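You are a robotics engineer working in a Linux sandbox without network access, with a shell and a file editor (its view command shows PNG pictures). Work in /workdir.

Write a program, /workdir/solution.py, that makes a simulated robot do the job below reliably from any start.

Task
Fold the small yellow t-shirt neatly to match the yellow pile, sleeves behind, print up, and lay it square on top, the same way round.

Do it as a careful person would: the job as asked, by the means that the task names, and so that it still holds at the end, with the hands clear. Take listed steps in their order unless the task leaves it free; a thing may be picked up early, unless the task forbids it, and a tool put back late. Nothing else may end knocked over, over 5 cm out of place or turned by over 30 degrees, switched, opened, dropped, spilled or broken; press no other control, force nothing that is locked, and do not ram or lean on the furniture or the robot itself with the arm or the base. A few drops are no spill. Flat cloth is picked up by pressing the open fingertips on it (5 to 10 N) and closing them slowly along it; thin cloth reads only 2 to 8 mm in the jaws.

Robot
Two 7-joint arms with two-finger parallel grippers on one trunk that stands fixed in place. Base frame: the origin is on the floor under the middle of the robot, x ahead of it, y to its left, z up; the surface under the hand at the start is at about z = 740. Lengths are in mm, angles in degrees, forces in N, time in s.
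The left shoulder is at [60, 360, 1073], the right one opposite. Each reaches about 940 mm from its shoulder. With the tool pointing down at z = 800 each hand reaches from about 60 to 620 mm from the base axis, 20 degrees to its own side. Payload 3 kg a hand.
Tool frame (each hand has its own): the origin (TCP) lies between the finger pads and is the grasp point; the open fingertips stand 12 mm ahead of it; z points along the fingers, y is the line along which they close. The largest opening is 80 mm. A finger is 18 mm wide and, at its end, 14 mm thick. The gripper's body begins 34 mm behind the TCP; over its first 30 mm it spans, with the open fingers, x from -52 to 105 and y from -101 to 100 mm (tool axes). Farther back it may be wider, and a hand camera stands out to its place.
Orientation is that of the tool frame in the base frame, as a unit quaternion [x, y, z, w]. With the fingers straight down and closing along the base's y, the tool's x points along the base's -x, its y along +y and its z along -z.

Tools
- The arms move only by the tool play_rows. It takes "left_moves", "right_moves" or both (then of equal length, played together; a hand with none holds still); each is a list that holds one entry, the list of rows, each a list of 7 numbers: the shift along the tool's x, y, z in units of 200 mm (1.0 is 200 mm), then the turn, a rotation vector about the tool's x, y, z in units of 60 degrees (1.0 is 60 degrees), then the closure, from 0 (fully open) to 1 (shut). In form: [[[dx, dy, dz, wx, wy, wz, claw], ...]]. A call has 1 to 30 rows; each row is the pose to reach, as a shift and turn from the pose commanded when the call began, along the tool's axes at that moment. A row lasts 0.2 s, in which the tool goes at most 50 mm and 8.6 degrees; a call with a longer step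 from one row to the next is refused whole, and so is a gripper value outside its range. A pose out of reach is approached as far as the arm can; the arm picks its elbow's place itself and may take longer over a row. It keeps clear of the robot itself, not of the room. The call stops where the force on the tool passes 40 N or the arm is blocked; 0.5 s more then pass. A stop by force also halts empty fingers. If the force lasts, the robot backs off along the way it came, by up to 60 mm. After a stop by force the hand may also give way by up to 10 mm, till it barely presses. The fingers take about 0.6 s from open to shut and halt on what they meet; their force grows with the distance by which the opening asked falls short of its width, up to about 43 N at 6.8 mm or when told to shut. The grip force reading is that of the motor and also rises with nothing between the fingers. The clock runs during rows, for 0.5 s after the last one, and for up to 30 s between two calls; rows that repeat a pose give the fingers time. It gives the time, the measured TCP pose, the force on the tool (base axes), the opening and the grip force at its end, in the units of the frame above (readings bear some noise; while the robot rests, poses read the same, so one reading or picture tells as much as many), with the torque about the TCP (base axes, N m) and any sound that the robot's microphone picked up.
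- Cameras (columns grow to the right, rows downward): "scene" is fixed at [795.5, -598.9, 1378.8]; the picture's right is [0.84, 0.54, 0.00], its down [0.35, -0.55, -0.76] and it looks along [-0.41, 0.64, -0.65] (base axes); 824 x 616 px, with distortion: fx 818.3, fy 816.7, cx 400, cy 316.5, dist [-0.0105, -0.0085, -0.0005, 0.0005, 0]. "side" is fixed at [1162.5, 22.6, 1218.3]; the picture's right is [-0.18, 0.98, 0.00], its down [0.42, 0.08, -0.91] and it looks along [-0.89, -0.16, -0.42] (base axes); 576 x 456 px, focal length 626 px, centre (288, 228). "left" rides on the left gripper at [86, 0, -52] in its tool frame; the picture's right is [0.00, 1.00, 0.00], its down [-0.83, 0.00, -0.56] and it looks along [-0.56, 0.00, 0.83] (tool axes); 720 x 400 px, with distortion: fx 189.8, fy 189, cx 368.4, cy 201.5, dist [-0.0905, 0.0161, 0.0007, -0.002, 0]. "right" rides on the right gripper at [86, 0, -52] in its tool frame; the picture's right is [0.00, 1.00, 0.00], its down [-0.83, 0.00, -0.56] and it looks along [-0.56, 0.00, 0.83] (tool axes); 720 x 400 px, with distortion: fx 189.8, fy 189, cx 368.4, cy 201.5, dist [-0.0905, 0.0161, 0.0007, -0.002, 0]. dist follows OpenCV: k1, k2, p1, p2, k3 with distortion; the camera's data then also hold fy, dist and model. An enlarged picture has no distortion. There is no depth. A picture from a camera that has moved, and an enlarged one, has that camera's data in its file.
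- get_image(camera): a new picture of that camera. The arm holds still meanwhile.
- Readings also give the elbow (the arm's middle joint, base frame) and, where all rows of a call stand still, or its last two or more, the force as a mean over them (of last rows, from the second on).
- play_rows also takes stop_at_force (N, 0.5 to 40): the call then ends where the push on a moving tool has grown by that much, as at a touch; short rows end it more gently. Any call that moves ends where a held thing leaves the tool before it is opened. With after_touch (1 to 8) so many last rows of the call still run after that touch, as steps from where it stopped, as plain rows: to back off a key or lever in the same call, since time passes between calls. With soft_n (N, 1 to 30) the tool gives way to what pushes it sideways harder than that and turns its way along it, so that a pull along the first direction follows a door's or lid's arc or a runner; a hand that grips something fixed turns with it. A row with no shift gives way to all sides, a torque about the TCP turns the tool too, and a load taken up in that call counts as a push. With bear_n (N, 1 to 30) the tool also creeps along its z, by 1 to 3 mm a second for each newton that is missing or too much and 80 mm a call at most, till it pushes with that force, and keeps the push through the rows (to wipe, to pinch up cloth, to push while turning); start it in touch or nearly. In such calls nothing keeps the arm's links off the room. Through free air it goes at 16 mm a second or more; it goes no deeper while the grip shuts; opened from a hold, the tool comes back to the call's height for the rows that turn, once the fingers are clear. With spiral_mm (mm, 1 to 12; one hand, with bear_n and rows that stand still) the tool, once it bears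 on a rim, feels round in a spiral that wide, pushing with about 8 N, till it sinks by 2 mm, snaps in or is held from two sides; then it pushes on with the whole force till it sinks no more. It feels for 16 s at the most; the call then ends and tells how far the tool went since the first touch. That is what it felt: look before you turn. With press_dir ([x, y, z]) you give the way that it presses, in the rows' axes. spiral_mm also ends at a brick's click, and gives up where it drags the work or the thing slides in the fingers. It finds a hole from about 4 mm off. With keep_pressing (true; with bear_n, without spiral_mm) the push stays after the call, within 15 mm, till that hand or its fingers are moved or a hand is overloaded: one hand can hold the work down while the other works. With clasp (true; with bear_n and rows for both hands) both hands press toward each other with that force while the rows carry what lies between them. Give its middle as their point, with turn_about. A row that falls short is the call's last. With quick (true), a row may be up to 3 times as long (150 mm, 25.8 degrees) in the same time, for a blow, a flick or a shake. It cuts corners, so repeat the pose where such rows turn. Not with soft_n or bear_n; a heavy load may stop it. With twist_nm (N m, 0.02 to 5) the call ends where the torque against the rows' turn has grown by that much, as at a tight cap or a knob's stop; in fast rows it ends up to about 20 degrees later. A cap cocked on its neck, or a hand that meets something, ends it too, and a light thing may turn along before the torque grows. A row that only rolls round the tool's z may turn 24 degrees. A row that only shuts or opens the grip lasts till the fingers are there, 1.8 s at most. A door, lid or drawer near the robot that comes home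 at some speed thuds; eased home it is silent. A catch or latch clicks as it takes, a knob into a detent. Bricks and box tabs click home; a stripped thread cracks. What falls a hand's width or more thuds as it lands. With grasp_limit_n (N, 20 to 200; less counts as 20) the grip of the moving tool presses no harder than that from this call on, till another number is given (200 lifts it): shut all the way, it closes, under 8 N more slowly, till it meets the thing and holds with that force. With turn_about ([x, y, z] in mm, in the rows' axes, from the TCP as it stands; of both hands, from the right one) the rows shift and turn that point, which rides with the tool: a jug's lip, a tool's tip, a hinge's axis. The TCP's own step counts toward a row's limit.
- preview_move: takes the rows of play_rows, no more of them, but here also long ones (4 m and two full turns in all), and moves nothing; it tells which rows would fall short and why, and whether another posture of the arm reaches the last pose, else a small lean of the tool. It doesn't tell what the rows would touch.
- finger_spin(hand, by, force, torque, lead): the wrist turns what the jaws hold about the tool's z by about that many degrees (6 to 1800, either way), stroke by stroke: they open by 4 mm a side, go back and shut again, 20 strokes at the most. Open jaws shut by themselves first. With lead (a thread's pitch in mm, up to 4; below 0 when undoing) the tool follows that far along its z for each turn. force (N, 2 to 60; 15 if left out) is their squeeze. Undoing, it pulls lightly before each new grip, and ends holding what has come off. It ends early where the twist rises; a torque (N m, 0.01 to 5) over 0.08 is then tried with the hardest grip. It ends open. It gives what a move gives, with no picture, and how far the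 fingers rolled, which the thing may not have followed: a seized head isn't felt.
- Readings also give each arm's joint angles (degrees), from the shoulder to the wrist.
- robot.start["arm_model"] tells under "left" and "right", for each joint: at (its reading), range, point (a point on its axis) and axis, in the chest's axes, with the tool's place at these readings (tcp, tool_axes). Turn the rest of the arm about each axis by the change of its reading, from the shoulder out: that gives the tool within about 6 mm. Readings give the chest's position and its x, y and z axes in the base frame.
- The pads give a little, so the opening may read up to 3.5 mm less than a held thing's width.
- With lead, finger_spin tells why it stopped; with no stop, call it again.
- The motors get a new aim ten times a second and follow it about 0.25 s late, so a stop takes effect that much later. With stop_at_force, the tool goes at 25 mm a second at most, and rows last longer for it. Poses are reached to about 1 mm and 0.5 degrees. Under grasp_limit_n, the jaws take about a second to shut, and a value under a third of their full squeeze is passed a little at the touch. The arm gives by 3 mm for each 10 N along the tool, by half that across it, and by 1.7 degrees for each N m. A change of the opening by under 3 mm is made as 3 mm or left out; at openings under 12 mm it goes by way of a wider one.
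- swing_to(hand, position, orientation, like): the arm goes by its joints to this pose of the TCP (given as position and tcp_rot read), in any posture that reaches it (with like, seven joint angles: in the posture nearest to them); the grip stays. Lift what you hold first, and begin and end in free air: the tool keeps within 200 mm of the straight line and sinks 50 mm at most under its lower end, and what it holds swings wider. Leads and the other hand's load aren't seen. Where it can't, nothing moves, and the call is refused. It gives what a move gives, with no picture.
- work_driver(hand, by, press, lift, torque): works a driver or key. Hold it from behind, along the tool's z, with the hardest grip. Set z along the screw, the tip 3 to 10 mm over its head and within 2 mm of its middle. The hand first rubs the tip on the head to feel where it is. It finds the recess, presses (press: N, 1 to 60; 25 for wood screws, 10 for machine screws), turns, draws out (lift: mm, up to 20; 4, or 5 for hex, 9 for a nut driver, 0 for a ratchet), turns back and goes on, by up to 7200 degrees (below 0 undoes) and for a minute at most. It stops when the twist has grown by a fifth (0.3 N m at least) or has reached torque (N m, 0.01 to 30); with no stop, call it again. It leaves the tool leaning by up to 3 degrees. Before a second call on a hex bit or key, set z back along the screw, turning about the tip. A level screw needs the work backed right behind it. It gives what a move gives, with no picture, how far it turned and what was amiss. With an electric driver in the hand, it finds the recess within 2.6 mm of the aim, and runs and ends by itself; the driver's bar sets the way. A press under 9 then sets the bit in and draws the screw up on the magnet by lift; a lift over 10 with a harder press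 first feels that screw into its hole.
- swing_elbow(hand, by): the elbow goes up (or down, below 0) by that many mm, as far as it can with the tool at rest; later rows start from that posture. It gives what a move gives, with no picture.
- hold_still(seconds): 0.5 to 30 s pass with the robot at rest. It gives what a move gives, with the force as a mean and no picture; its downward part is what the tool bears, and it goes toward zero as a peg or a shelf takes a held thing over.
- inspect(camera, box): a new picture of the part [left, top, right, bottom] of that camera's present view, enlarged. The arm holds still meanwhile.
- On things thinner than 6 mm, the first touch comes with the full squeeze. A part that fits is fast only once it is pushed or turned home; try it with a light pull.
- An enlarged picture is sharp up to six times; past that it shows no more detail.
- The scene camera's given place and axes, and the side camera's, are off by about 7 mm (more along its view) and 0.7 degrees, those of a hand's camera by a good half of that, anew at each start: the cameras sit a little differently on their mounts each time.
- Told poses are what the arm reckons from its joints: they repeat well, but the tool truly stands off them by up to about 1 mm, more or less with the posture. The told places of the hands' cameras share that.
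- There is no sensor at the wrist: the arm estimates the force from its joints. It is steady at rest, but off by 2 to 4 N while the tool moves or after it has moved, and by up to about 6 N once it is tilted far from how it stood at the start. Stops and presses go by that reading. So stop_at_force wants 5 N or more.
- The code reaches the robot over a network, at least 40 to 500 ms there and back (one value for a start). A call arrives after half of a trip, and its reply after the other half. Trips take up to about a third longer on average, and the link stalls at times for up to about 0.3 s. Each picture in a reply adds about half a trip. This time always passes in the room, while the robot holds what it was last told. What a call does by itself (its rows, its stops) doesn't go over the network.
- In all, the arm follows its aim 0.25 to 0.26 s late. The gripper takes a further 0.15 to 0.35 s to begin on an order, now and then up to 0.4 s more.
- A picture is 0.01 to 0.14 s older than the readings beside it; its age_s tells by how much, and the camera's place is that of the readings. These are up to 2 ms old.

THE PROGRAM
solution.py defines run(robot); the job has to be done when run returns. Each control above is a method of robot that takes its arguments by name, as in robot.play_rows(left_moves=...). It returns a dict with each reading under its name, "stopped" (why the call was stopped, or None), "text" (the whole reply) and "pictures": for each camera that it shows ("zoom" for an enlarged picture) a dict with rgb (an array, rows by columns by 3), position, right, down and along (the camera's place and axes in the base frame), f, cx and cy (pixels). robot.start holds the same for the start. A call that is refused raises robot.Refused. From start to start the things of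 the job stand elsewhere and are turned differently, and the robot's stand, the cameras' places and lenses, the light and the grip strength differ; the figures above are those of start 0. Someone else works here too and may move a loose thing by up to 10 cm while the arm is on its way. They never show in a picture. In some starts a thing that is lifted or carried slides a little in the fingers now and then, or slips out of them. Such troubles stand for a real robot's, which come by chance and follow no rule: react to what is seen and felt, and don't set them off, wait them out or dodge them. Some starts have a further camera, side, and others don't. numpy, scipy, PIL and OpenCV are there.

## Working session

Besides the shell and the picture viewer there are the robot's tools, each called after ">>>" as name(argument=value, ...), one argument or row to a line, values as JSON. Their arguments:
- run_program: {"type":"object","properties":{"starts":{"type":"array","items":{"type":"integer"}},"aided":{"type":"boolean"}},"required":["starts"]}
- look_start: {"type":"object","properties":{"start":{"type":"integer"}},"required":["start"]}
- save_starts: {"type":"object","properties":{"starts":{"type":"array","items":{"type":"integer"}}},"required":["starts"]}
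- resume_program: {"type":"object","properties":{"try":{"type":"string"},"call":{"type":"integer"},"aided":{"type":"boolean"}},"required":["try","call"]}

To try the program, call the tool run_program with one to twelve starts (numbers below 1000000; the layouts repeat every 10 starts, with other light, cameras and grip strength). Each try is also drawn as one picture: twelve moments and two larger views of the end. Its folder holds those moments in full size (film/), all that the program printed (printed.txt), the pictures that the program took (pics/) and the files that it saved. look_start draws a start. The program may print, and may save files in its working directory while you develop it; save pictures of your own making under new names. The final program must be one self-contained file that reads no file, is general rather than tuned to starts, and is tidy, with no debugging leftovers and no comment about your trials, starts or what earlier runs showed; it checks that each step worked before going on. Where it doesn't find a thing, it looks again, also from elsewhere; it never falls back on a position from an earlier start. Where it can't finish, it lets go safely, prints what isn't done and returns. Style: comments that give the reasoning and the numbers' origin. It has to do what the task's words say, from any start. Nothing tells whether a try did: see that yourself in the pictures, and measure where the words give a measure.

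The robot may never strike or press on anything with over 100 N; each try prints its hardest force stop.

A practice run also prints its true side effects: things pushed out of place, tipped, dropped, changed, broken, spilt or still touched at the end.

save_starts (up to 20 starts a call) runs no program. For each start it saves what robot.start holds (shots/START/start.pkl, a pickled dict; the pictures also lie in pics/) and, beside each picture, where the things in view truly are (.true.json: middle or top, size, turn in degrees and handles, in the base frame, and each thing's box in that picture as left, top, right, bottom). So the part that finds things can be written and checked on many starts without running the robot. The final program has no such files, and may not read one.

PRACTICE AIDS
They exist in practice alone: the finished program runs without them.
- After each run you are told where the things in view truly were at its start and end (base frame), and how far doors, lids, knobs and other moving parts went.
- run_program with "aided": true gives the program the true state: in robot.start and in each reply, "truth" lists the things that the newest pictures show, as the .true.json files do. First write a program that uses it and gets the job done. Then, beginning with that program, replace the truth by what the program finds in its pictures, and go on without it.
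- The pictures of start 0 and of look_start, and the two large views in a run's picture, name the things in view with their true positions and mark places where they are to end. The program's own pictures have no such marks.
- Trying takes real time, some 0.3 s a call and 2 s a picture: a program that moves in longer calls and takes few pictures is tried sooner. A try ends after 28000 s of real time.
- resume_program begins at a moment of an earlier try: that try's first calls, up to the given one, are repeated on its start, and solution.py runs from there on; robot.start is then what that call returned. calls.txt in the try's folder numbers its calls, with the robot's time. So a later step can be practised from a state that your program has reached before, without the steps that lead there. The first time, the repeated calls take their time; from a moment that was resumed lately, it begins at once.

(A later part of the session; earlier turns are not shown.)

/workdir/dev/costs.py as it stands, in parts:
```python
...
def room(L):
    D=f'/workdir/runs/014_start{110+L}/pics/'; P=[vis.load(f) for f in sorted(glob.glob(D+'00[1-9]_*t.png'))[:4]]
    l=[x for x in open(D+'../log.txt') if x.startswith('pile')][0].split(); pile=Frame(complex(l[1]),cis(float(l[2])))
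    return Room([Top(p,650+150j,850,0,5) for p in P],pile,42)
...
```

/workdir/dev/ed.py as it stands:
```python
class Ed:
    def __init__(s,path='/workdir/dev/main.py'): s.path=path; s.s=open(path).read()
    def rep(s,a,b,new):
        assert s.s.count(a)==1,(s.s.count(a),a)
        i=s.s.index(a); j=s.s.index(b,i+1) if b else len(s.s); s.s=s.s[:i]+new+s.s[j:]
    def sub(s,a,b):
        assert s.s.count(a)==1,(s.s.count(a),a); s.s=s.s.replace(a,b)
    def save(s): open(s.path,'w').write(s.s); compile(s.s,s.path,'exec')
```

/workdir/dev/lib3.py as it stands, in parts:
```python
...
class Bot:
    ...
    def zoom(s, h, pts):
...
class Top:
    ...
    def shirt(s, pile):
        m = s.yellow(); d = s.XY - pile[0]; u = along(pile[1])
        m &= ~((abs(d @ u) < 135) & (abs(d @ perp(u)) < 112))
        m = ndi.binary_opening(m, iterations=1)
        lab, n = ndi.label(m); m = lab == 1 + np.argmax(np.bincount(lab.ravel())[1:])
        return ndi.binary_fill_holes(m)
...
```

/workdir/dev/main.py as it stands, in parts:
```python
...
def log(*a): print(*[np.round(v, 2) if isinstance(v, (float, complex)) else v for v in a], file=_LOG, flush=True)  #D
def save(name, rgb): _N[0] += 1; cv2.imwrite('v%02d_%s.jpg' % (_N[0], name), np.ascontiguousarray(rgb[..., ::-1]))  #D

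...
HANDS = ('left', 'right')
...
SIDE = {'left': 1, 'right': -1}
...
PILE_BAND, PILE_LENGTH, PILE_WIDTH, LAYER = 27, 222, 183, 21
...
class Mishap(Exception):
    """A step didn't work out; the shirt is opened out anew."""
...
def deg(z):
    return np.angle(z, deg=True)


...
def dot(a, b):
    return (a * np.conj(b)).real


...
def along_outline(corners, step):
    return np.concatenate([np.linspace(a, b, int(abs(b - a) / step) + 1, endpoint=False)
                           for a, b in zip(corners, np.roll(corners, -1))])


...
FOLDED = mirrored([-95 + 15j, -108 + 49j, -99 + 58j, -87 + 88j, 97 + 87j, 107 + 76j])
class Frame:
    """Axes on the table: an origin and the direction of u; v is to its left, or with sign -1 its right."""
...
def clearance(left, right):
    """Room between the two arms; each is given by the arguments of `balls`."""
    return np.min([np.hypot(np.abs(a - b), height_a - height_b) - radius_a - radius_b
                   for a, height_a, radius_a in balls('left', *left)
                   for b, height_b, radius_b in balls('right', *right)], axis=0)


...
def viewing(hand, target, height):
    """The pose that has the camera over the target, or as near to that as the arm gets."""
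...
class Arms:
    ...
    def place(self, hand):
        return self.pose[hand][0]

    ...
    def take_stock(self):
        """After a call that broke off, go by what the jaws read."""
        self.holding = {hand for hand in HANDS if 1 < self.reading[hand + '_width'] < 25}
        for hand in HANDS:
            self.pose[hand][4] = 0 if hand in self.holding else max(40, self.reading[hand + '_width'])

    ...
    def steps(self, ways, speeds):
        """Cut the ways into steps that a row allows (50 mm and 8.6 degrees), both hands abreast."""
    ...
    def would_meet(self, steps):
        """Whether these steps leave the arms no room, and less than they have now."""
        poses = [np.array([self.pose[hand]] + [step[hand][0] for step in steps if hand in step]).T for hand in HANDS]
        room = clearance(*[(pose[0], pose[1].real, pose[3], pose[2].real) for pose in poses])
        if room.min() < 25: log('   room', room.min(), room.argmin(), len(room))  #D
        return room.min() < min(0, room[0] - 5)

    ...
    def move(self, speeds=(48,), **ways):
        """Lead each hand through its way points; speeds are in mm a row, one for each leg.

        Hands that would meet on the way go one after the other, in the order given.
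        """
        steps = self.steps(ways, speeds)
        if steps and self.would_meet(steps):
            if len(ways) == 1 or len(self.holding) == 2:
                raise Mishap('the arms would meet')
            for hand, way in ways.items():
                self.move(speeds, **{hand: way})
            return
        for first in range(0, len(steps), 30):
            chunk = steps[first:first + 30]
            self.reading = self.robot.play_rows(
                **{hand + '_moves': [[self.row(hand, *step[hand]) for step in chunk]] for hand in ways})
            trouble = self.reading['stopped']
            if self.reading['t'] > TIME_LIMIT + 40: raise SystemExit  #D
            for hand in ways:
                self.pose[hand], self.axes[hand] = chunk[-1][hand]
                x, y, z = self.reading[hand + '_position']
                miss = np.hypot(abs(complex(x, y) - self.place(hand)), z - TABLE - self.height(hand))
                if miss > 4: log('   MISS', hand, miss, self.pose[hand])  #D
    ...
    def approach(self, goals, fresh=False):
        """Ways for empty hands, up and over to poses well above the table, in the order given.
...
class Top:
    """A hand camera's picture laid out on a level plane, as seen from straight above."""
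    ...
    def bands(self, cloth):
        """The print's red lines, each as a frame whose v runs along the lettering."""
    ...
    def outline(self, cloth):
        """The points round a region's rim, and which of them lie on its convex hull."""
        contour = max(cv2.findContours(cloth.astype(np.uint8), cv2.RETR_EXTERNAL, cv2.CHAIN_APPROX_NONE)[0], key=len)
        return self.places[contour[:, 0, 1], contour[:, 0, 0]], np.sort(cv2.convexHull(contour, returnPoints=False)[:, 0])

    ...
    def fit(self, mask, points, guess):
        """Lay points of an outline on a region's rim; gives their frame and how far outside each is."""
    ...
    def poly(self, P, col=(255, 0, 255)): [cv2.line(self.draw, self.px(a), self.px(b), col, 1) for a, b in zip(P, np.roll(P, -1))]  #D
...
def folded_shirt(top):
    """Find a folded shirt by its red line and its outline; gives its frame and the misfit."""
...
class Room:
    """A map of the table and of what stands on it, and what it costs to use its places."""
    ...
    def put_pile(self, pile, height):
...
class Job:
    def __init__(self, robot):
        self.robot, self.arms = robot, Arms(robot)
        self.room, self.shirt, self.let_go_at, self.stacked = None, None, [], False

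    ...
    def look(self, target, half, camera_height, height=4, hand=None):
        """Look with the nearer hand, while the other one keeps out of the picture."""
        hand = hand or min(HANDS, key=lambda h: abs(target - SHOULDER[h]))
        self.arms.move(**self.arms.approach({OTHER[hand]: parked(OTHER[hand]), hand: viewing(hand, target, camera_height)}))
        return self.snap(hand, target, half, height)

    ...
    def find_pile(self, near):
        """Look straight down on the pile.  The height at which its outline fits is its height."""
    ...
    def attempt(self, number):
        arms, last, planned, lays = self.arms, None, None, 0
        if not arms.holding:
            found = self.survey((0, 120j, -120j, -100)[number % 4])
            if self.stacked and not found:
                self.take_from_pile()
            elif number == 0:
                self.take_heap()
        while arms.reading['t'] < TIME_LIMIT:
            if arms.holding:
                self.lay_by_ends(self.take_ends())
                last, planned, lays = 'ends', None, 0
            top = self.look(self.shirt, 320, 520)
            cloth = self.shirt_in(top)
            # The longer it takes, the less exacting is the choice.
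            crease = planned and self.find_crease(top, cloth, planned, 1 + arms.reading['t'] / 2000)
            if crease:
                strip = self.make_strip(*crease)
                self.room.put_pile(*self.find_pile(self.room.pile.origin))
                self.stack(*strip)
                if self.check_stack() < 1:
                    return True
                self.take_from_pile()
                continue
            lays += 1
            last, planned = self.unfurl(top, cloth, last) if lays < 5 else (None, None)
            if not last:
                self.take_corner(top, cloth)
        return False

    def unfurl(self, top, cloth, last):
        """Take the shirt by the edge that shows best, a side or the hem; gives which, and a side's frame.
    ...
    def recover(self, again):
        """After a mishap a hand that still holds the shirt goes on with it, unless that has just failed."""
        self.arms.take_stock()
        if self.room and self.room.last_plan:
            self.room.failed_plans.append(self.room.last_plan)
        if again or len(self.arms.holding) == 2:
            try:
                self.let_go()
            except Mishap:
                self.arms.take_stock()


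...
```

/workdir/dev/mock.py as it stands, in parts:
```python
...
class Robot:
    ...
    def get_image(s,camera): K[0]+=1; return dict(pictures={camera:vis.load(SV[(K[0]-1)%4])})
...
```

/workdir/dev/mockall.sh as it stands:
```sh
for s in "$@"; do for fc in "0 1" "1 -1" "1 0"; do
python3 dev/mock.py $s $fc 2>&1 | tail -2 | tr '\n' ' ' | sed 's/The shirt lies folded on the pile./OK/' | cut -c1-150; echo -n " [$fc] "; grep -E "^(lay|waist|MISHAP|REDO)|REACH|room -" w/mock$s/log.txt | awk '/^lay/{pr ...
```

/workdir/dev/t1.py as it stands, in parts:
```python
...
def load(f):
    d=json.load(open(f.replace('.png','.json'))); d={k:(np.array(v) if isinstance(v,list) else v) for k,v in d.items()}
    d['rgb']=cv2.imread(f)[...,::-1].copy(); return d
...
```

```bash
cd /workdir && python3 dev/mock.py 46 0 1 | tail -3; sed -n 1,80p w/mock46/log.txt | cut -c1-200; cat dev/mock.py
```

```text
Starting over: the arms would meet
Not done: the shirt is not folded and on the pile.
46 cpu 37.4 robot 388
  t=1.7 (5 rows) L [ 545.  233. 1185.] y-15 w80.0 F[0, 0, 7] j3 5 e-40 R [ 545. -233. 1185.] y15 w80.0 F[0, 0, 7] j3 1 e12
  t=3.2 (4 rows) L [ 697.  260. 1206.] y-9 w80.0 F[0, 0, 7] j3 5 e-53 R [ 697. -260. 1206.] y9 w80.0 F[0, 0, 7] j3 1 e8
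survey 4.76
  t=6.5 (13 rows) L [ 318.  729. 1070.] y55 w80.0 F[0, 0, 7] j3 5 e-139 R [ 526.  -13. 1065.] y37 w80.0 F[0, 0, 7] j3 1 e23
pile (470.49-57.08j) 131.18 2.92 52.5
  t=8.4 (6 rows) L [ 318.  729. 1070.] y55 w80.0 F[0, 0, 7] j3 5 e-139 R [ 690. -232. 1104.] y11 w80.0 F[0, 0, 7] j3 1 e10
  t=11.3 (11 rows) L [ 318.  729. 1070.] y55 w80.0 F[0, 0, 7] j3 5 e-139 R [ 688. -231.  835.] y12 w5 F[0, 0, 7] j3 1 e10
trail right 0.47 (690-380j) -96.0
  t=14.2 (11 rows) L [ 318.  729. 1070.] y55 w80.0 F[0, 0, 7] j3 5 e-139 R [ 698. -230. 1300.] y3 w5 F[0, 0, 7] j3 1 e10
  t=19.9 (25 rows) R [ 690. -380.  830.] y-6 w5 F[0, 0, 7] j3 1 e2 L [ 632.   50. 1177.] y-28 w80.0 F[0, 0, 7] j3 5 e-7
TAIL 0 237.12
  t=21.2 (3 rows) R [ 690. -380.  890.] y-6 w70.0 F[0, 0, 7] j3 1 e2
  t=27.3 (27 rows) L [ 318.  729. 1070.] y55 w80.0 F[0, 0, 7] j3 5 e-139 R [ 714. -166.  753.] y-6 w60.0 F[0, 0, 7] j3 1 e13
  t=28.2 (1 rows) R [ 714. -166.  753.] y-6 w5 F[0, 0, 7] j3 1 e13
  t=29.1 (1 rows) R [ 714. -166.  768.] y-6 w5 F[0, 0, 7] j3 1 e13
trail right 0.51 (690-380j) -96.0
  t=32.2 (12 rows) L [ 318.  729. 1070.] y55 w80.0 F[0, 0, 7] j3 5 e-139 R [ 707. -224. 1300.] y-6 w5 F[0, 0, 7] j3 1 e10
  t=37.9 (25 rows) R [ 690. -380.  830.] y-6 w5 F[0, 0, 7] j3 1 e2 L [ 632.   50. 1177.] y-28 w80.0 F[0, 0, 7] j3 5 e-7
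TAIL 1 431.6
  t=41.4 (14 rows) L [734.  27. 753.] y-5 w60.0 F[0, 0, 7] j3 5 e-12
  t=42.3 (1 rows) L [734.  27. 753.] y-5 w5 F[0, 0, 7] j3 5 e-12
  t=43.2 (1 rows) L [734.  27. 768.] y-5 w5 F[0, 0, 7] j3 5 e-12
  plans ends left [1, -1] [12.6, 14.4, 11.1, 17.0]
   cpu plan_lay 0.62
lay ends 11.15 left (852-32j) -88.0 1 start v -270.0 short 0
  t=49.9 (30 rows) L [860. 176. 770.] y3 w44.0 F[0, 0, 7] j3 5 e-43 R [ 874. -239.  770.] y2 w44.0 F[0, 0, 7] j3 1 e8
  t=51.4 (4 rows) L [875. 176. 890.] y3 w44.0 F[0, 0, 7] j3 5 e-44 R [ 889. -238.  890.] y2 w44.0 F[0, 0, 7] j3 1 e8
  t=55.7 (18 rows) L [ 318.  729. 1070.] y55 w44.0 F[0, 0, 7] j3 5 e-139 R [ 641.  -74. 1210.] y26 w80.0 F[0, 0, 7] j3 1 e18
   bay [569.-165.j 856.-266.j] flaw 10.63
  side [569.-165.j 856.-266.j] flaw 10.63 cost 6.24 left
  plans side left [np.float64(-1.0)] [29.4, 14.4, 9.3, 6.6]
   cpu plan_lay 0.75
  side [569.-165.j 856.-266.j] flaw 10.63 cost 2950861.52 right
   room -32.3 26 35
  t=61.0 (23 rows) R [ 847. -248.  754.] y142 w48.0 F[0, 0, 7] j3 1 e8
   room -50.06 27 34
MISHAP the arms would meet
  t=65.3 (18 rows) R [ 539.  -98. 1185.] y29 w80.0 F[0, 0, 7] j3 1 e19 L [ 547.  372. 1185.] y1 w80.0 F[0, 0, 7] j3 5 e-75
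  t=66.8 (4 rows) R [ 675. -158. 1211.] y18 w80.0 F[0, 0, 7] j3 1 e14 L [ 704.  369. 1205.] y1 w80.0 F[0, 0, 7] j3 5 e-74
survey 4.76
  t=69.9 (12 rows) L [ 318.  729. 1070.] y55 w80.0 F[0, 0, 7] j3 5 e-139 R [ 526.  -13. 1065.] y37 w80.0 F[0, 0, 7] j3 1 e23
pile (470.49-57.08j) 131.18 2.92 52.5
  t=72.0 (7 rows) L [ 318.  729. 1070.] y55 w80.0 F[0, 0, 7] j3 5 e-139 R [ 688. -233. 1200.] y11 w80.0 F[0, 0, 7] j3 1 e10
   bay [570.-166.j 855.-265.j] flaw 11.24
  side [570.-166.j 855.-265.j] flaw 11.24 cost 6.35 left
  plans side left [np.float64(-1.0)] [29.4, 14.4, 9.3, 6.6]
   cpu plan_lay 0.77
  side [570.-166.j 855.-265.j] flaw 11.24 cost 2748547.33 right
   room -31.65 26 35
  t=75.9 (16 rows) R [ 847. -247.  754.] y-30 w48.0 F[0, 0, 7] j3 1 e8
   room -48.88 27 34
MISHAP the arms would meet
  t=80.4 (19 rows) R [ 318. -729. 1070.] y-55 w48.0 F[0, 0, 7] j3 1 e-26 L [ 318.  729. 1070.] y55 w80.0 F[0, 0, 7] j3 5 e-139
  t=84.9 (19 rows) L [ 539.   98. 1185.] y-29 w80.0 F[0, 0, 7] j3 5 e-6 R [ 547. -372. 1185.] y-1 w80.0 F[0, 0, 7] j3 1 e2
  t=86.4 (4 rows) L [ 675.  158. 1211.] y-18 w80.0 F[0, 0, 7] j3 5 e-31 R [ 704. -369. 1205.] y-1 w80.0 F[0, 0, 7] j3 1 e3
survey 4.76
  t=90.1 (15 rows) L [ 318.  729. 1070.] y55 w80.0 F[0, 0, 7] j3 5 e-139 R [ 526.  -13. 1065.] y37 w80.0 F[0, 0, 7] j3 1 e23
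pile (470.49-57.08j) 131.18 2.92 52.5
  t=92.2 (7 rows) L [ 318.  729. 1070.] y55 w80.0 F[0, 0, 7] j3 5 e-139 R [ 688. -233. 1200.] y11 w80.0 F[0, 0, 7] j3 1 e10
   bay [570.-166.j 855.-265.j] flaw 11.24
  side [570.-166.j 855.-265.j] flaw 11.24 cost 6.35 left
  plans side left [np.float64(-1.0)] [29.4, 14.4, 9.3, 6.6]
   cpu plan_lay 0.8
  side [570.-166.j 855.-265.j] flaw 11.24 cost 2748547.33 right
   room -31.65 26 35
  t=96.1 (16 rows) R [ 847. -247.  754.] y-30 w48.0 F[0, 0, 7] j3 1 e8
   room -48.88 27 34
MISHAP the arms would meet
  t=100.6 (19 rows) R [ 318. -729. 1070.] y-55 w48.0 F[0, 0, 7] j3 1 e-26 L [ 318.  729. 1070.] y55 w80.0 F[0, 0, 7] j3 5 e-139
  t=104.5 (16 rows) L [ 443.  228. 1185.] y-19 w80.0 F[0, 0, 7] j3 5 e-29 R [ 443. -228. 1185.] y19 w80.0 F[0, 0, 7] j3 1 e14
  t=106.4 (6 rows) L [ 684.  246. 1192.] y-10 w80.0 F[0, 0, 7] j3 5 e-49 R [ 684. -246. 1192.] y10 w80.0 F[0, 0, 7] j3 1 e9
survey 4.76
  t=109.7 (13 rows) L [ 318.  729. 1070.] y55 w80.0 F[0, 0, 7] j3 5 e-139 R [ 526.  -13. 1065.] y37 w80.0 F[0, 0, 7] j3 1 e23
pile (470.49-57.08j) 131.18 2.92 52.5
  t=111.8 (7 rows) L [ 318.  729. 1070.] y55 w80.0 F[0, 0, 7] j3 5 e-139 R [ 688. -233. 1200.] y11 w80.0 F[0, 0, 7] j3 1 e10
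   bay [570.-166.j 855.-265.j] flaw 11.24
  side [570.-166.j 855.-265.j] flaw 11.24 cost 6.35 left
  plans side left [np.float64(-1.0)] [29.4, 14.4, 9.3, 6.6]
   cpu plan_lay 0.81
  side [570.-166.j 855.-265.j] flaw 11.24 cost 2748547.33 right
"""Kinematic dry run: real survey pictures, drawn shirts."""
import sys, os, time; sys.path.insert(0,'/workdir/dev')
S=int(sys.argv[1]); FACE=int(sys.argv[2]); CASE=int(sys.argv[3])
os.makedirs(f'/workdir/w/mock{S}',exist_ok=True); os.chdir(f'/workdir/w/mock{S}'); os.system('rm -f *.jpg')
import numpy as np, cv2, pickle, vis
import main as M
from main import cis, deg, unit
from scipy.spatial.transform import Rotation as Rot
D=f'/workdir/runs/014_start{110+S%10}/pics/'; import glob; SV=sorted(f for f in glob.glob(D+'00[1-9]_*t.png'))[:4]; K=[0]
class Robot:
    class Refused(Exception): pass
    def __init__(s):
        s.start=pickle.load(open(f'/workdir/shots/{S%10}/start.pkl','rb')); s.r={k:v for k,v in s.start.items() if k!='pictures'}; s.start=dict(s.r)
        s.polys=[]; s.real=True; s.tr=[]
    def play_rows(s,**kw):
        r=dict(s.r); P={}
        for k,(rows,) in kw.items():
            h=k[:-6]; R=Rot.from_quat(r[h+'_tcp_rot']); p=np.array(r[h+'_position']); rows=np.array(rows); assert len(rows)<=30
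            a=np.vstack([np.zeros(7),rows]); assert np.linalg.norm(np.diff(a[:,:3],axis=0),axis=1).max()*200<=50.01,(h,np.linalg.norm(np.diff(a[:,:3],axis=0),axis=1)*200)
            W=Rot.from_rotvec(a[:,3:6]*60,degrees=True); assert np.degrees((W[:-1].inv()*W[1:]).magnitude()).max()<8.6
            P[h]=(p+R.apply(rows[:,:3]*200),(R*W[1:]).as_matrix()[:,:,2])
            r[h+'_position']=list(P[h][0][-1]); r[h+'_tcp_rot']=list((R*W[-1]).as_quat()); r[h+'_width']=max(5,80*(1-rows[-1,6])); r[h+'_wrist_force']=[0,0,7]
        for h in M.HANDS:
            if h not in P: P[h]=(np.tile(r[h+'_position'],(len(rows),1)),np.tile(Rot.from_quat(r[h+'_tcp_rot']).as_matrix()[:,2],(len(rows),1)))
        Z={}
        for h,(p,z) in P.items():
            lean=unit(z[:,0]+1j*z[:,1])*np.degrees(np.arccos(np.clip(-z[:,2],-1,1))); o=M.overstretch(h,p[:,0]+1j*p[:,1],p[:,2]-740,lean)
            if o.max()>10: M.log('   !!REACH',h,o.max(),p[o.argmax()])
            f=p-207*z; Z[h]=f[:,0]+1j*f[:,1]
        r['t']+=.2*len(rows)+.7; s.r=r; return r
    def swing_to(s,hand,position,orientation,like):
        r=dict(s.r); r[hand+'_position']=position; r[hand+'_tcp_rot']=orientation; r['t']+=3.5; s.r=r; return r
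    def get_image(s,camera): K[0]+=1; return dict(pictures={camera:vis.load(SV[(K[0]-1)%4])})
    def inspect(s,camera,box):
        if s.real: return dict(pictures=dict(zoom=vis.load(D+s.real_name)))
        R=Rot.from_quat(s.r[camera+'_tcp_rot']).as_matrix(); A=R@M.CAMERA_AXES.T
        p=dict(position=np.array(s.r[camera+'_position'])+R@M.CAMERA_AT,right=A[:,0],down=A[:,1],along=A[:,2],f=300,cx=500,cy=400)
        im=np.full((800,1000,3),(125,138,142),np.uint8)
        for k_,(P,col) in enumerate(s.polys+PILE): cv2.fillPoly(im,[vis.project(p,np.column_stack([P.real,P.imag,np.full(len(P),744 if k_<len(s.polys) else 772)])).round().astype(np.int32)],col)
        p['rgb']=im; return dict(pictures=dict(zoom=p))
rb=Robot(); Y=(200,175,50); RED=(220,90,50); BANDP=M.mirrored([108+50j,136+50j]); DRAW=[]
def wrap(cls,name,pre=None,post=None):
    f=getattr(cls,name)
    def g(self,*a,**k):
        if pre: pre(self,*a,**k)
        t=time.time(); r=f(self,*a,**k)
        if post: post(self,r,*a,**k)
        if time.time()-t>.4 and cls is M.Room: M.log('   cpu',name,time.time()-t)
        return r
    setattr(cls,name,g)
def real(name):
    def f(self,*a,**k): rb.real=True; rb.real_name=name
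    return f
PILE=[]
def fake(self,*a,**k):
    rb.real=False
    if self.room: PILE[:]=[(self.room.pile(M.FOLDED),Y)]
import glob; ZN,ZH=[os.path.basename(f) for f in sorted(glob.glob(D+'*zoom.png'))[:2]]; wrap(M.Job,'find_pile',real(ZN),fake); wrap(M.Job,'take_heap',real(ZH),fake)
n=[0]
def trail(self,r,hand,start):
    end,way=r; n[0]+=1; L=240 if n[0]<2 else 435; rb.polys=[(end-way*np.array([0,L/2+70j,L,L/2-70j]),Y)]; DRAW.append((rb.polys[0][0],(255,255,255)))
wrap(M.Room,'plan_trail',None,trail)
st={}
def follow(self,plan,more): st['plan']=plan
wrap(M.Job,'follow',follow)
def diag(self,r,length):
    F=st['plan'].frame; a,b=M.SLEEVE_TIP,np.conj(M.HEM_CORNER); z=(M.along_outline(M.FLAT,5)-(a+b)/2)/unit(b-a)*.95
    # the collar half is at negative imag; CASE mirrors along the line
    case=CASE*(-1)**st.setdefault('k',0); st['k']+=1
    f=lambda q:F(200+case*q.real+1j*q.imag)
    if CASE==0:
        z=(M.along_outline(M.FLAT,5)-90)*-1j; rb.polys=[(F(200+z[z.imag<0]),Y)]; DRAW.append((rb.polys[0][0],(0,0,255))); return
    rb.polys=[(f(z[z.imag<0]),Y),(f(np.conj(z[z.imag>0])),Y)]+[(f((BANDP-(a+b)/2)/unit(b-a)*.95),RED)]*FACE; DRAW.append((rb.polys[0][0],(0,0,255)))
wrap(M.Job,'lay_by_ends',None,diag)
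def hem(self,r,*a):
    if r: rb.polys=[(st['plan'].frame(200+1j*(M.FLAT-372)),Y)]+[(st['plan'].frame(200+1j*(BANDP-372)),RED)]*FACE; DRAW.append((rb.polys[0][0],(0,255,0)))
wrap(M.Job,'lay_by_hem',None,hem)
def side(self,r,*a):
    if r: rb.polys=[(r(M.clipped(M.FLAT,most=M.crease_at(M.FLAT.real))),Y)]; DRAW.append((rb.polys[0][0],(255,0,0)))
wrap(M.Job,'fold_side',None,side)
def page(self,F,*a):
    rb.polys=[(F(M.mirrored([-10+86j,402+78j])),Y),(F(BANDP),RED)]; DRAW.append((rb.polys[0][0],(0,255,255)))
wrap(M.Job,'drape',None,page); wrap(M.Room,'plan_lay')
M.Job.check_stack=lambda self:0
if __name__!='__main__': raise SystemExit
J=[]; wrap(M.Job,'let_go',lambda self: J.append(self))
t=time.time(); M.run(rb); print(S,'cpu %.1f robot %.0f'%(time.time()-t,rb.r['t']))
m=J[0].room.map
for P,c in DRAW: m.poly(P,c)
cv2.imwrite('plan.png',cv2.resize(m.draw[80:290,30:300,::-1],None,fx=2,fy=2))
```

```bash
cd /workdir && python3 - <<'E'
import sys; sys.path.insert(0,'dev')
from ed import Ed
e=Ed()
e.sub("self.room, self.shirt, self.let_go_at, self.stacked = None, None, [], False","self.room, self.shirt, self.let_go_at, self.stacked, self.setbacks = None, None, [], False, 0")
e.sub("arms, last, planned, lays = self.arms, None, None, 0","arms, last, planned = self.arms, None, None")
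e.sub("last, planned, lays = 'ends', None, 0","last, planned, self.setbacks = 'ends', None, 0")
e.sub("""            lays += 1
            last, planned = self.unfurl(top, cloth, last) if lays < 5 else (None, None)""","""            self.setbacks += 1
            last, planned = self.unfurl(top, cloth, last) if self.setbacks < 5 else (None, None)""")
e.sub("""        self.arms.take_stock()
        if self.room and self.room.last_plan:""","""        self.arms.take_stock()
        self.setbacks += 1
        if self.room and self.room.last_plan:""")
# either order for hands that would meet
e.rep("        steps = self.steps(ways, speeds)\n        if steps and self.would_meet(steps):","        for first in range(0, len(steps), 30):",'''        steps = self.steps(ways, speeds)
        if steps and self.would_meet(steps):
            if len(ways) == 2 and len(self.holding) < 2:
                for order in (list(ways), list(ways)[::-1]):
                    if not self.would_meet([step for hand in order for step in self.steps({hand: ways[hand]}, speeds)]):
                        for hand in order:
                            self.move(speeds, **{hand: ways[hand]})
                        return
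            raise Mishap('the arms would meet')
''')
e.sub("Hands that would meet on the way go one after the other, in the order given.","Hands that would meet on the way go one after the other, if possible in the order given.")
e.rep("        poses = [np.array([self.pose[hand]] + [step","        room = clearance(*[(pose[0]",'''        poses = [self.pose]
        for step in steps:
            poses.append({hand: step[hand][0] if hand in step else poses[-1][hand] for hand in HANDS})
        poses = [np.array([pose[hand] for pose in poses]).T for hand in HANDS]
''')
e.save()
E
grep -n "def would_meet" -A12 dev/main.py; bash dev/mockall.sh 46 2>&1 | cut -c1-400
```

```text
290:    def would_meet(self, steps):
291-        """Whether these steps leave the arms no room, and less than they have now."""
292-        poses = [self.pose]
293-        for step in steps:
294-            poses.append({hand: step[hand][0] if hand in step else poses[-1][hand] for hand in HANDS})
295-        poses = [np.array([pose[hand] for pose in poses]).T for hand in HANDS]
296-        room = clearance(*[(pose[0], pose[1].real, pose[3], pose[2].real) for pose in poses])
297-        if room.min() < 25: log('   room', room.min(), room.argmin(), len(room))  #D
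298-        return room.min() < min(0, room[0] - 5)
299-
300-    def row(self, hand, pose, axes):
301-        change = pose - self.pose[hand]
302-        shift = self.axes[hand].T @ [change[0].real, change[0].imag, change[1].real]
Starting over: the arms would meet 46 cpu 30.5 robot 421 
 [0 1] ends 11.15 l v-270.0 s0;    room -32.3 26 35;    room -50.06 50 57;    room -10.77 52 57; MISHAP the arms would meet;    room -31.65 26 35;    room -48.88 43 50;    room -12.37 45 50; MISHAP the arms would meet; ends 12.52 l v-270.0 s0; side 6.48 r v-175.0 s85; drape 4.06 r v-250.0 s0; MISHAP the pile has been moved; ends 12.52 
Not done: the shirt is not folded and on the pile. 46 cpu 29.3 robot 380 
 [1 -1] ends 11.15 l v-270.0 s0; side 8.22 r v-225.0 s60; MISHAP the pile has been moved; ends 11.24 l v-270.0 s0;    room -32.3 26 35;    room -50.06 50 57;    room -10.77 52 57; MISHAP the arms would meet;    room -31.65 26 35;    room -48.88 43 50;    room -12.37 45 50; MISHAP the arms would meet; ends 12.52 l v-270.0 s0; side 8.42 r
 [1 0] ends 11.15 l v-270.0 s0; ends 11.24 l v-270.0 s0; ends 11.24 l v-270.0 s0; ends 11.24 l v-270.0 s0; ends 11.24 l v-270.0 s0; ends 11.24 l v-270.0 s0; ends 11.24 l v-270.0 s0; ends 11.24 l v-270.0 s0; ends 11.24 l v-270.0 s0; ends 11.24 l v-270.0 s0; ends 11.24 l v-270.0 s0; 
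```

```bash
cd /workdir && for s in 0 1 2 3 4 5 6 7 8 9; do python3 - <<E
import json,glob
T=json.load(open(glob.glob('shots/$s/pics/*scene.true.json')[0]))
T=T if isinstance(T,list) else T.get('things',T)
print($s,[(t['name'],t.get('top') or t.get('middle'),t.get('size')) for t in T if 'shirt' in t['name'] or 'pile' in t['name']])
E
done; grep -h "^pile" runs/01[45]_*/log.txt | sort | awk '{print $2,$3,$4,$5}' | column -c 200
```

```text
0 [('small yellow t-shirt', None, None), ('folded yellow t-shirt', None, [189.0, 229.0, 21.0]), ('folded yellow t-shirt', None, [189.0, 229.0, 21.0])]
1 [('small yellow t-shirt', None, None), ('folded yellow t-shirt', None, [189.0, 229.0, 21.0]), ('folded yellow t-shirt', None, [189.0, 229.0, 21.0])]
2 [('small yellow t-shirt', None, None), ('folded yellow t-shirt', None, [189.0, 229.0, 21.0]), ('folded yellow t-shirt', None, [189.0, 229.0, 21.0])]
3 [('small yellow t-shirt', None, None), ('folded yellow t-shirt', None, [189.0, 229.0, 21.0]), ('folded yellow t-shirt', None, [189.0, 229.0, 21.0])]
4 [('small yellow t-shirt', None, None), ('folded yellow t-shirt', None, [189.0, 229.0, 21.0]), ('folded yellow t-shirt', None, [189.0, 229.0, 21.0])]
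5 [('small yellow t-shirt', None, None), ('folded yellow t-shirt', None, [189.0, 229.0, 21.0]), ('folded yellow t-shirt', None, [189.0, 229.0, 21.0])]
6 [('small yellow t-shirt', None, None), ('folded yellow t-shirt', None, [189.0, 229.0, 21.0]), ('folded yellow t-shirt', None, [189.0, 229.0, 21.0])]
7 [('small yellow t-shirt', None, None), ('folded yellow t-shirt', None, [189.0, 229.0, 21.0]), ('folded yellow t-shirt', None, [189.0, 229.0, 21.0])]
8 [('small yellow t-shirt', None, None), ('folded yellow t-shirt', None, [189.0, 229.0, 21.0]), ('folded yellow t-shirt', None, [189.0, 229.0, 21.0])]
9 [('small yellow t-shirt', None, None), ('folded yellow t-shirt', None, [189.0, 229.0, 21.0]), ('folded yellow t-shirt', None, [189.0, 229.0, 21.0])]bash: column: command not found
```

```bash
cd /workdir && for d in runs/01[45]_*; do echo -n "${d#runs/} "; grep -h "^pile" $d/log.txt | awk '{printf "%s %s %s %s | ", $2,$3,$4,$5}'; echo; done; python3 -c "
import json,glob
T=json.load(open(glob.glob('shots/6/pics/*scene.true.json')[0]));print(T)" | cut -c1-1500
```

```text
014_start110 (384.94-171.3j) -175.33 2.65 31.5 | (381.81-162.92j) -173.76 3.92 31.5 | (381.68-162.01j) -173.45 3.21 31.5 | 
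014_start111 (391.26-39.43j) 176.16 2.6 31.5 | (391.39-39.04j) 176.44 2.69 31.5 | 
014_start112 (376.5+5.07j) 175.23 2.71 31.5 | (376.27+5.05j) 175.02 2.57 31.5 | 
014_start113 (420.56+229.05j) 176.66 3.44 31.5 | 
014_start114 (390.2+2.21j) 176.12 2.29 31.5 | (390.28+2.27j) 176.25 3.64 31.5 | (389.55+1.26j) 176.25 2.34 31.5 | 
014_start115 (429.34-63.64j) -173.99 2.42 31.5 | 
014_start116 (470.54-57.16j) 130.95 2.89 52.5 | 
014_start117 (375-232.75j) -179.97 4.04 31.5 | (375.01-233.61j) 178.0 4.06 52.5 | (364.94-237.85j) -176.26 4.26 52.5 | 
014_start118 (358.72+25.39j) -177.54 2.51 31.5 | (358.93+25.78j) -177.65 2.56 31.5 | 
014_start119 (382.85-191.88j) -177.21 2.34 31.5 | (379.42-197.36j) -176.59 3.31 31.5 | 
014_start120 (389.25-168.36j) -176.12 3.64 31.5 | (389.5-168.95j) -175.87 3.79 31.5 | 
014_start127 (369.49-235.79j) 179.63 2.57 31.5 | (349.61-248.52j) -172.62 5.15 31.5 | 
015_start130 (380.49-170.28j) -175.48 2.59 31.5 | (380.54-169.88j) -175.66 2.49 31.5 | (375.71-170.21j) -176.32 2.77 31.5 | 
015_start131 (388.04-42.42j) 176.7 2.68 31.5 | 
015_start132 (369.36+5.17j) 175.31 2.87 31.5 | 
015_start133 (427.31+227.99j) 176.24 3.71 31.5 | (427.8+227.36j) 176.35 4.67 31.5 | 
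015_start134 (387.15+5.78j) 176.63 2.83 31.5 | 
015_start135 (435.93-64.03j) -173.49 2.6 31.5 | (435.5-64.51j) -173.66 2.78 31.5 | (435.82-63.82j) -173.7 2.65 31.5 | 
015_start136 (470.57-51.58j) 130.64 2.47 31.5 | (470.45-52.01j) 130.63 2.33 31.5 | 
015_start137 (373.9-237.05j) 179.58 3.32 31.5 | (374.35-237.15j) 179.52 3.33 31.5 | 
015_start138 (361.1+25.9j) -177.54 2.35 31.5 | (361.16+25.85j) -177.51 2.27 31.5 | 
015_start139 (386.54-196.21j) -177.16 3.58 31.5 | (386.41-196.03j) -177.24 3.5 31.5 | (387.02-196.28j) -177.32 3.57 31.5 | (386.28-196.28j) -177.31 3.47 31.5 | 
015_start141 (382.22-35.58j) 176.83 2.56 31.5 | (382.42-35.74j) 176.53 2.56 31.5 | 
015_start145 (430.25-61.39j) -172.95 2.34 31.5 | 
{'time_s': 0.0, 'things': [{'name': 'small yellow t-shirt', 'centre': [721.0, -224.0, 770.0], 'corners': [[658.0, -157.0, 773.0], [671.0, -339.0, 742.0], [811.0, -275.0, 741.0], [752.0, -110.0, 745.0]], 'top_z': 841.0, 'own_corners': [[689.0, -203.0, 747.0], [702.0, -227.0, 741.0], [679.0, -318.0, 741.0], [790.0, -146.0, 741.0]], 'lies_open': 0.22, 'neck': [765.0, -246.0, 741.0], 'box': [469, 445, 696, 635]}, {'name': 'folded yellow t-shirt', 'centre': [472.0, -56.0, 771.0], 'size': [189.0, 229.0, 21.0], 'yaw': -139.0, 'tilt': 0, 'foot_top_z': [761.0, 782.0], 'box': [299, 330, 497, 457]}, {'name': 'folded yellow t-shirt', 'centre': [478.0, -64.0, 750.0], 'size': [189.0, 229.0, 21.0], 'yaw': -142.0, 'tilt': 0, 'foot_top_z': [738.0, 762.0], 'box': [329, 416, 501, 474]}]}
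```

```bash
cd /workdir && cat > dev/theight.py <<'E'
import sys,os,glob; sys.path.insert(0,'/workdir/dev')
from mkset import *
for d in sorted(glob.glob('/workdir/runs/01[45]_*')):
    F=sorted(f for f in glob.glob(d+'/pics/00[1-9]_*t.png'))[:4]+sorted(glob.glob(d+'/pics/*zoom.png'))[:1]
    S=[]
    for f in F:
        t=Top(vis.load(f),550,600,42,2.5); fr,miss=folded_shirt(t)
        if miss<14:
            b=min(t.bands(ndimage.binary_fill_holes(t.yellow)),key=lambda b:abs(b.origin-fr.origin)).origin
            S.append((b,(t.camera-b)/(t.camera_height-42),miss))
    z=np.array([s[0] for s in S]); k=np.array([s[1] for s in S]); z-=z.mean(); k-=k.mean()
    print(d[-12:],len(S),round(42-dot(z,k).sum()/dot(k,k).sum(),1),np.round([s[2] for s in S]), np.abs(k).max().round(2))
E
python3 dev/theight.py
```

```text
014_start110 3 38.4 [7. 6. 6.] 0.65
014_start111 3 40.1 [6. 7. 6.] 0.55
014_start112 3 32.2 [5. 7. 6.] 0.53
014_start113 3 36.6 [4. 8. 3.] 0.67
014_start114 3 34.2 [5. 7. 4.] 0.52
014_start115 3 43.0 [6. 6. 4.] 0.56
014_start116 3 47.7 [5. 5. 3.] 0.57
014_start117 3 43.8 [10.  4.  3.] 0.69
014_start118 3 35.2 [5. 6. 4.] 0.54
014_start119 3 40.8 [8. 6. 5.] 0.66
014_start120 3 39.7 [8. 8. 7.] 0.63
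014_start127 3 43.5 [9. 5. 5.] 0.69
015_start130 3 41.5 [8. 6. 5.] 0.65
015_start131 3 30.7 [5. 6. 4.] 0.53
015_start132 3 38.8 [5. 6. 4.] 0.53
015_start133 3 39.5 [7. 8. 7.] 0.68
015_start134 3 39.0 [5. 5. 4.] 0.52
015_start135 3 34.2 [6. 7. 6.] 0.55
015_start136 3 37.9 [5. 6. 5.] 0.57
015_start137 3 28.9 [9. 4. 3.] 0.67
015_start138 3 41.2 [5. 5. 4.] 0.55
015_start139 3 33.0 [8. 5. 3.] 0.65
015_start141 3 41.2 [5. 6. 4.] 0.55
015_start145 3 35.0 [6. 6. 4.] 0.55
```

```bash
cd /workdir && python3 - <<'E'
import sys; sys.path.insert(0,'dev')
from ed import Ed
e=Ed()
e.rep("def folded_shirt(top):","# ---------------------------------------------------------------------------- planning",'''# A folded shirt in one view: by how many mm its outline is off, and where its red line shows.
Sighting = namedtuple('Sighting', 'miss frame band top')


def folded_shirt(top):
    """Find a folded shirt by its red line and its outline."""
    cloth, found = ndimage.binary_fill_holes(top.yellow), [Sighting(np.inf, None, None, top)]
    for band in top.bands(cloth):
        # The print lies toward the fold, which tells the collar's end from the other.
        for axis in (band.axis, -band.axis):
            frame, misses = top.fit(cloth, along_outline(FOLDED, 8), Frame(band.origin - PILE_BAND * axis, axis))
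            found.append(Sighting(np.abs(misses).mean() + 0.2 * abs(frame(PILE_BAND) - band.origin), frame, band.origin, top))
    return min(found, key=lambda sighting: sighting.miss)


def pile_height(sightings):
    """The whole number of layers at which views from several places agree on where the red line is."""
    def spread(height):
        return np.std([band + (top.camera - band) * (height - top.height) / (top.camera_height - top.height)
                       for _, _, band, top in sightings])
    return min(LAYER * np.arange(2, 7), key=spread)


''')
e.rep("    def find_pile(self, near):","        m = self.room.map;",'''    def find_pile(self, near, height):
        """Look straight down on the pile; its top shirt is widest halfway up its thickness."""
        sighting = folded_shirt(self.look(near, 190, 400, height - LAYER / 2))
        if sighting.frame: log('pile', sighting.frame.origin, deg(sighting.frame.axis), sighting.miss, height); sighting.top.poly(sighting.frame(FOLDED)); save('pile', sighting.top.draw)  #D
        if sighting.miss > 9:
            raise Mishap('the pile is not to be seen')
        return sighting.frame

    def survey(self, shift):
        """Map the table from both hands' cameras, and find the pile and the shirt."""
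        arms, room, pictures = self.arms, self.room, []
        for target in (480, 760):
            order = sorted(HANDS, key=lambda hand: SIDE[hand] * arms.place(hand).imag)
            arms.move(**arms.approach({hand: viewing(hand, target + shift + 250j * SIDE[hand], 520) for hand in order}))
            pictures += [self.robot.get_image(camera=hand)['pictures'][hand] for hand in HANDS]
        sightings = [folded_shirt(Top(p, 550, 600, 2 * LAYER, 2.5)) for p in pictures]
        log('survey', np.array([s.miss for s in sightings]))  #D
        sightings = sorted((s for s in sightings if s.miss < 14), key=lambda s: s.miss)
        if sightings:
            height = room.pile_height if room else pile_height(sightings)
            pile = self.find_pile(sightings[0].frame.origin, height)
        elif room:
            pile, height = room.pile, room.pile_height
        else:
            raise Mishap('the pile is not to be seen')
        self.room = Room([Top(p, 650 + 150j, 850, 0, 5) for p in pictures], pile, height, room)
''')
e.sub("self.room.put_pile(*self.find_pile(self.room.pile.origin))","self.room.put_pile(self.find_pile(self.room.pile.origin, self.room.pile_height))")
e.sub("        self.put_pile(pile, pile_height)\n","        self.pile_height = pile_height\n        self.put_pile(pile)\n")
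e.sub("""    def put_pile(self, pile, height):
        self.pile, self.pile_height = pile, height
""","""    def put_pile(self, pile):
        self.pile = pile
""")
e.sub("def __init__(self, tops, pile, pile_height, earlier=None):","def __init__(self, tops, pile, height, earlier=None):")
e.sub("        self.pile_height = pile_height\n","        self.pile_height = height\n")
e.save()
E
cat > dev/theight.py <<'E'
import sys,os,glob; sys.path.insert(0,'/workdir/dev')
from mkset import *
for d in sorted(glob.glob('/workdir/runs/01[45]_*')):
    F=sorted(f for f in glob.glob(d+'/pics/00[1-9]_*t.png'))[:4]
    S=[s for s in (folded_shirt(Top(vis.load(f),550,600,42,2.5)) for f in F) if s.miss<14]
    z=sorted(glob.glob(d+'/pics/*zoom.png'))[0]; s=folded_shirt(Top(vis.load(z),S[0].frame.origin,250,31.5,1))
    print(d[-3:],len(S),pile_height(S),round(s.miss,1),end=' | ')
E
python3 dev/theight.py; bash dev/mockall.sh 40 46 2>&1 | cut -c1-400
```

```text
110 2 42 2.2 | 111 2 42 2.1 | 112 2 42 2.2 | 113 2 42 3.2 | 114 2 42 2.2 | 115 2 42 2.5 | 116 2 42 5.7 | 117 2 42 3.9 | 118 2 42 2.5 | 119 2 42 2.1 | 120 2 42 2.8 | 127 2 42 2.1 | 130 2 42 2.1 | 131 2 42 2.6 | 132 2 42 2.8 | 133 2 42 2.9 | 134 2 42 2.7 | 135 2 42 2.2 | 136 2 42 2.2 | 137 2 42 3.2 | 138 2 42 2.1 | 139 2 42 3.5 | 141 2 42 2.3 | 145 2 42 2.1 | OK 40 cpu 5.2 robot 153 
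 [0 1] ends 2.18 l v-340.0 s0; side 2.1 l v-275.0 s0; drape 0.93 l v-250.0 s0; waist cost 0.31; 
OK 40 cpu 4.8 robot 153 
 [1 -1] ends 2.18 l v-340.0 s0; side 1.4 r v-275.0 s0; drape 1.37 r v-250.0 s0; waist cost 0.69; 
OK 40 cpu 7.0 robot 177 
 [1 0] ends 2.18 l v-340.0 s0; hem 1.21 l v-415.0 s0; side 1.4 r v-275.0 s0; drape 1.37 r v-250.0 s0; waist cost 0.69; 
OK 46 cpu 7.8 robot 190 
 [0 1] ends 11.59 l v-270.0 s0;    room -19.86 26 36;    room -31.71 51 59; side 6.57 l v-175.0 s85;    room -2.13 1 60; MISHAP the arms would meet;    room -32.95 3 5; ends 11.68 l v-270.0 s0; side 6.48 r v-175.0 s85; drape 4.06 r v-250.0 s0; waist cost 2.36; 
OK 46 cpu 5.9 robot 145 
 [1 -1] ends 11.59 l v-270.0 s0; side 8.22 r v-225.0 s60; drape 20.22 r v-250.0 s0; waist cost 8.09; 
OK 46 cpu 6.0 robot 144 
 [1 0] ends 11.59 l v-270.0 s0; side 6.48 r v-175.0 s85; drape 4.06 r v-250.0 s0; waist cost 2.36; 
```

```bash
cd /workdir && cp dev/main.py solution.py && cp dev/main.py dev/main_v4.py
```

```text
(no output)
```

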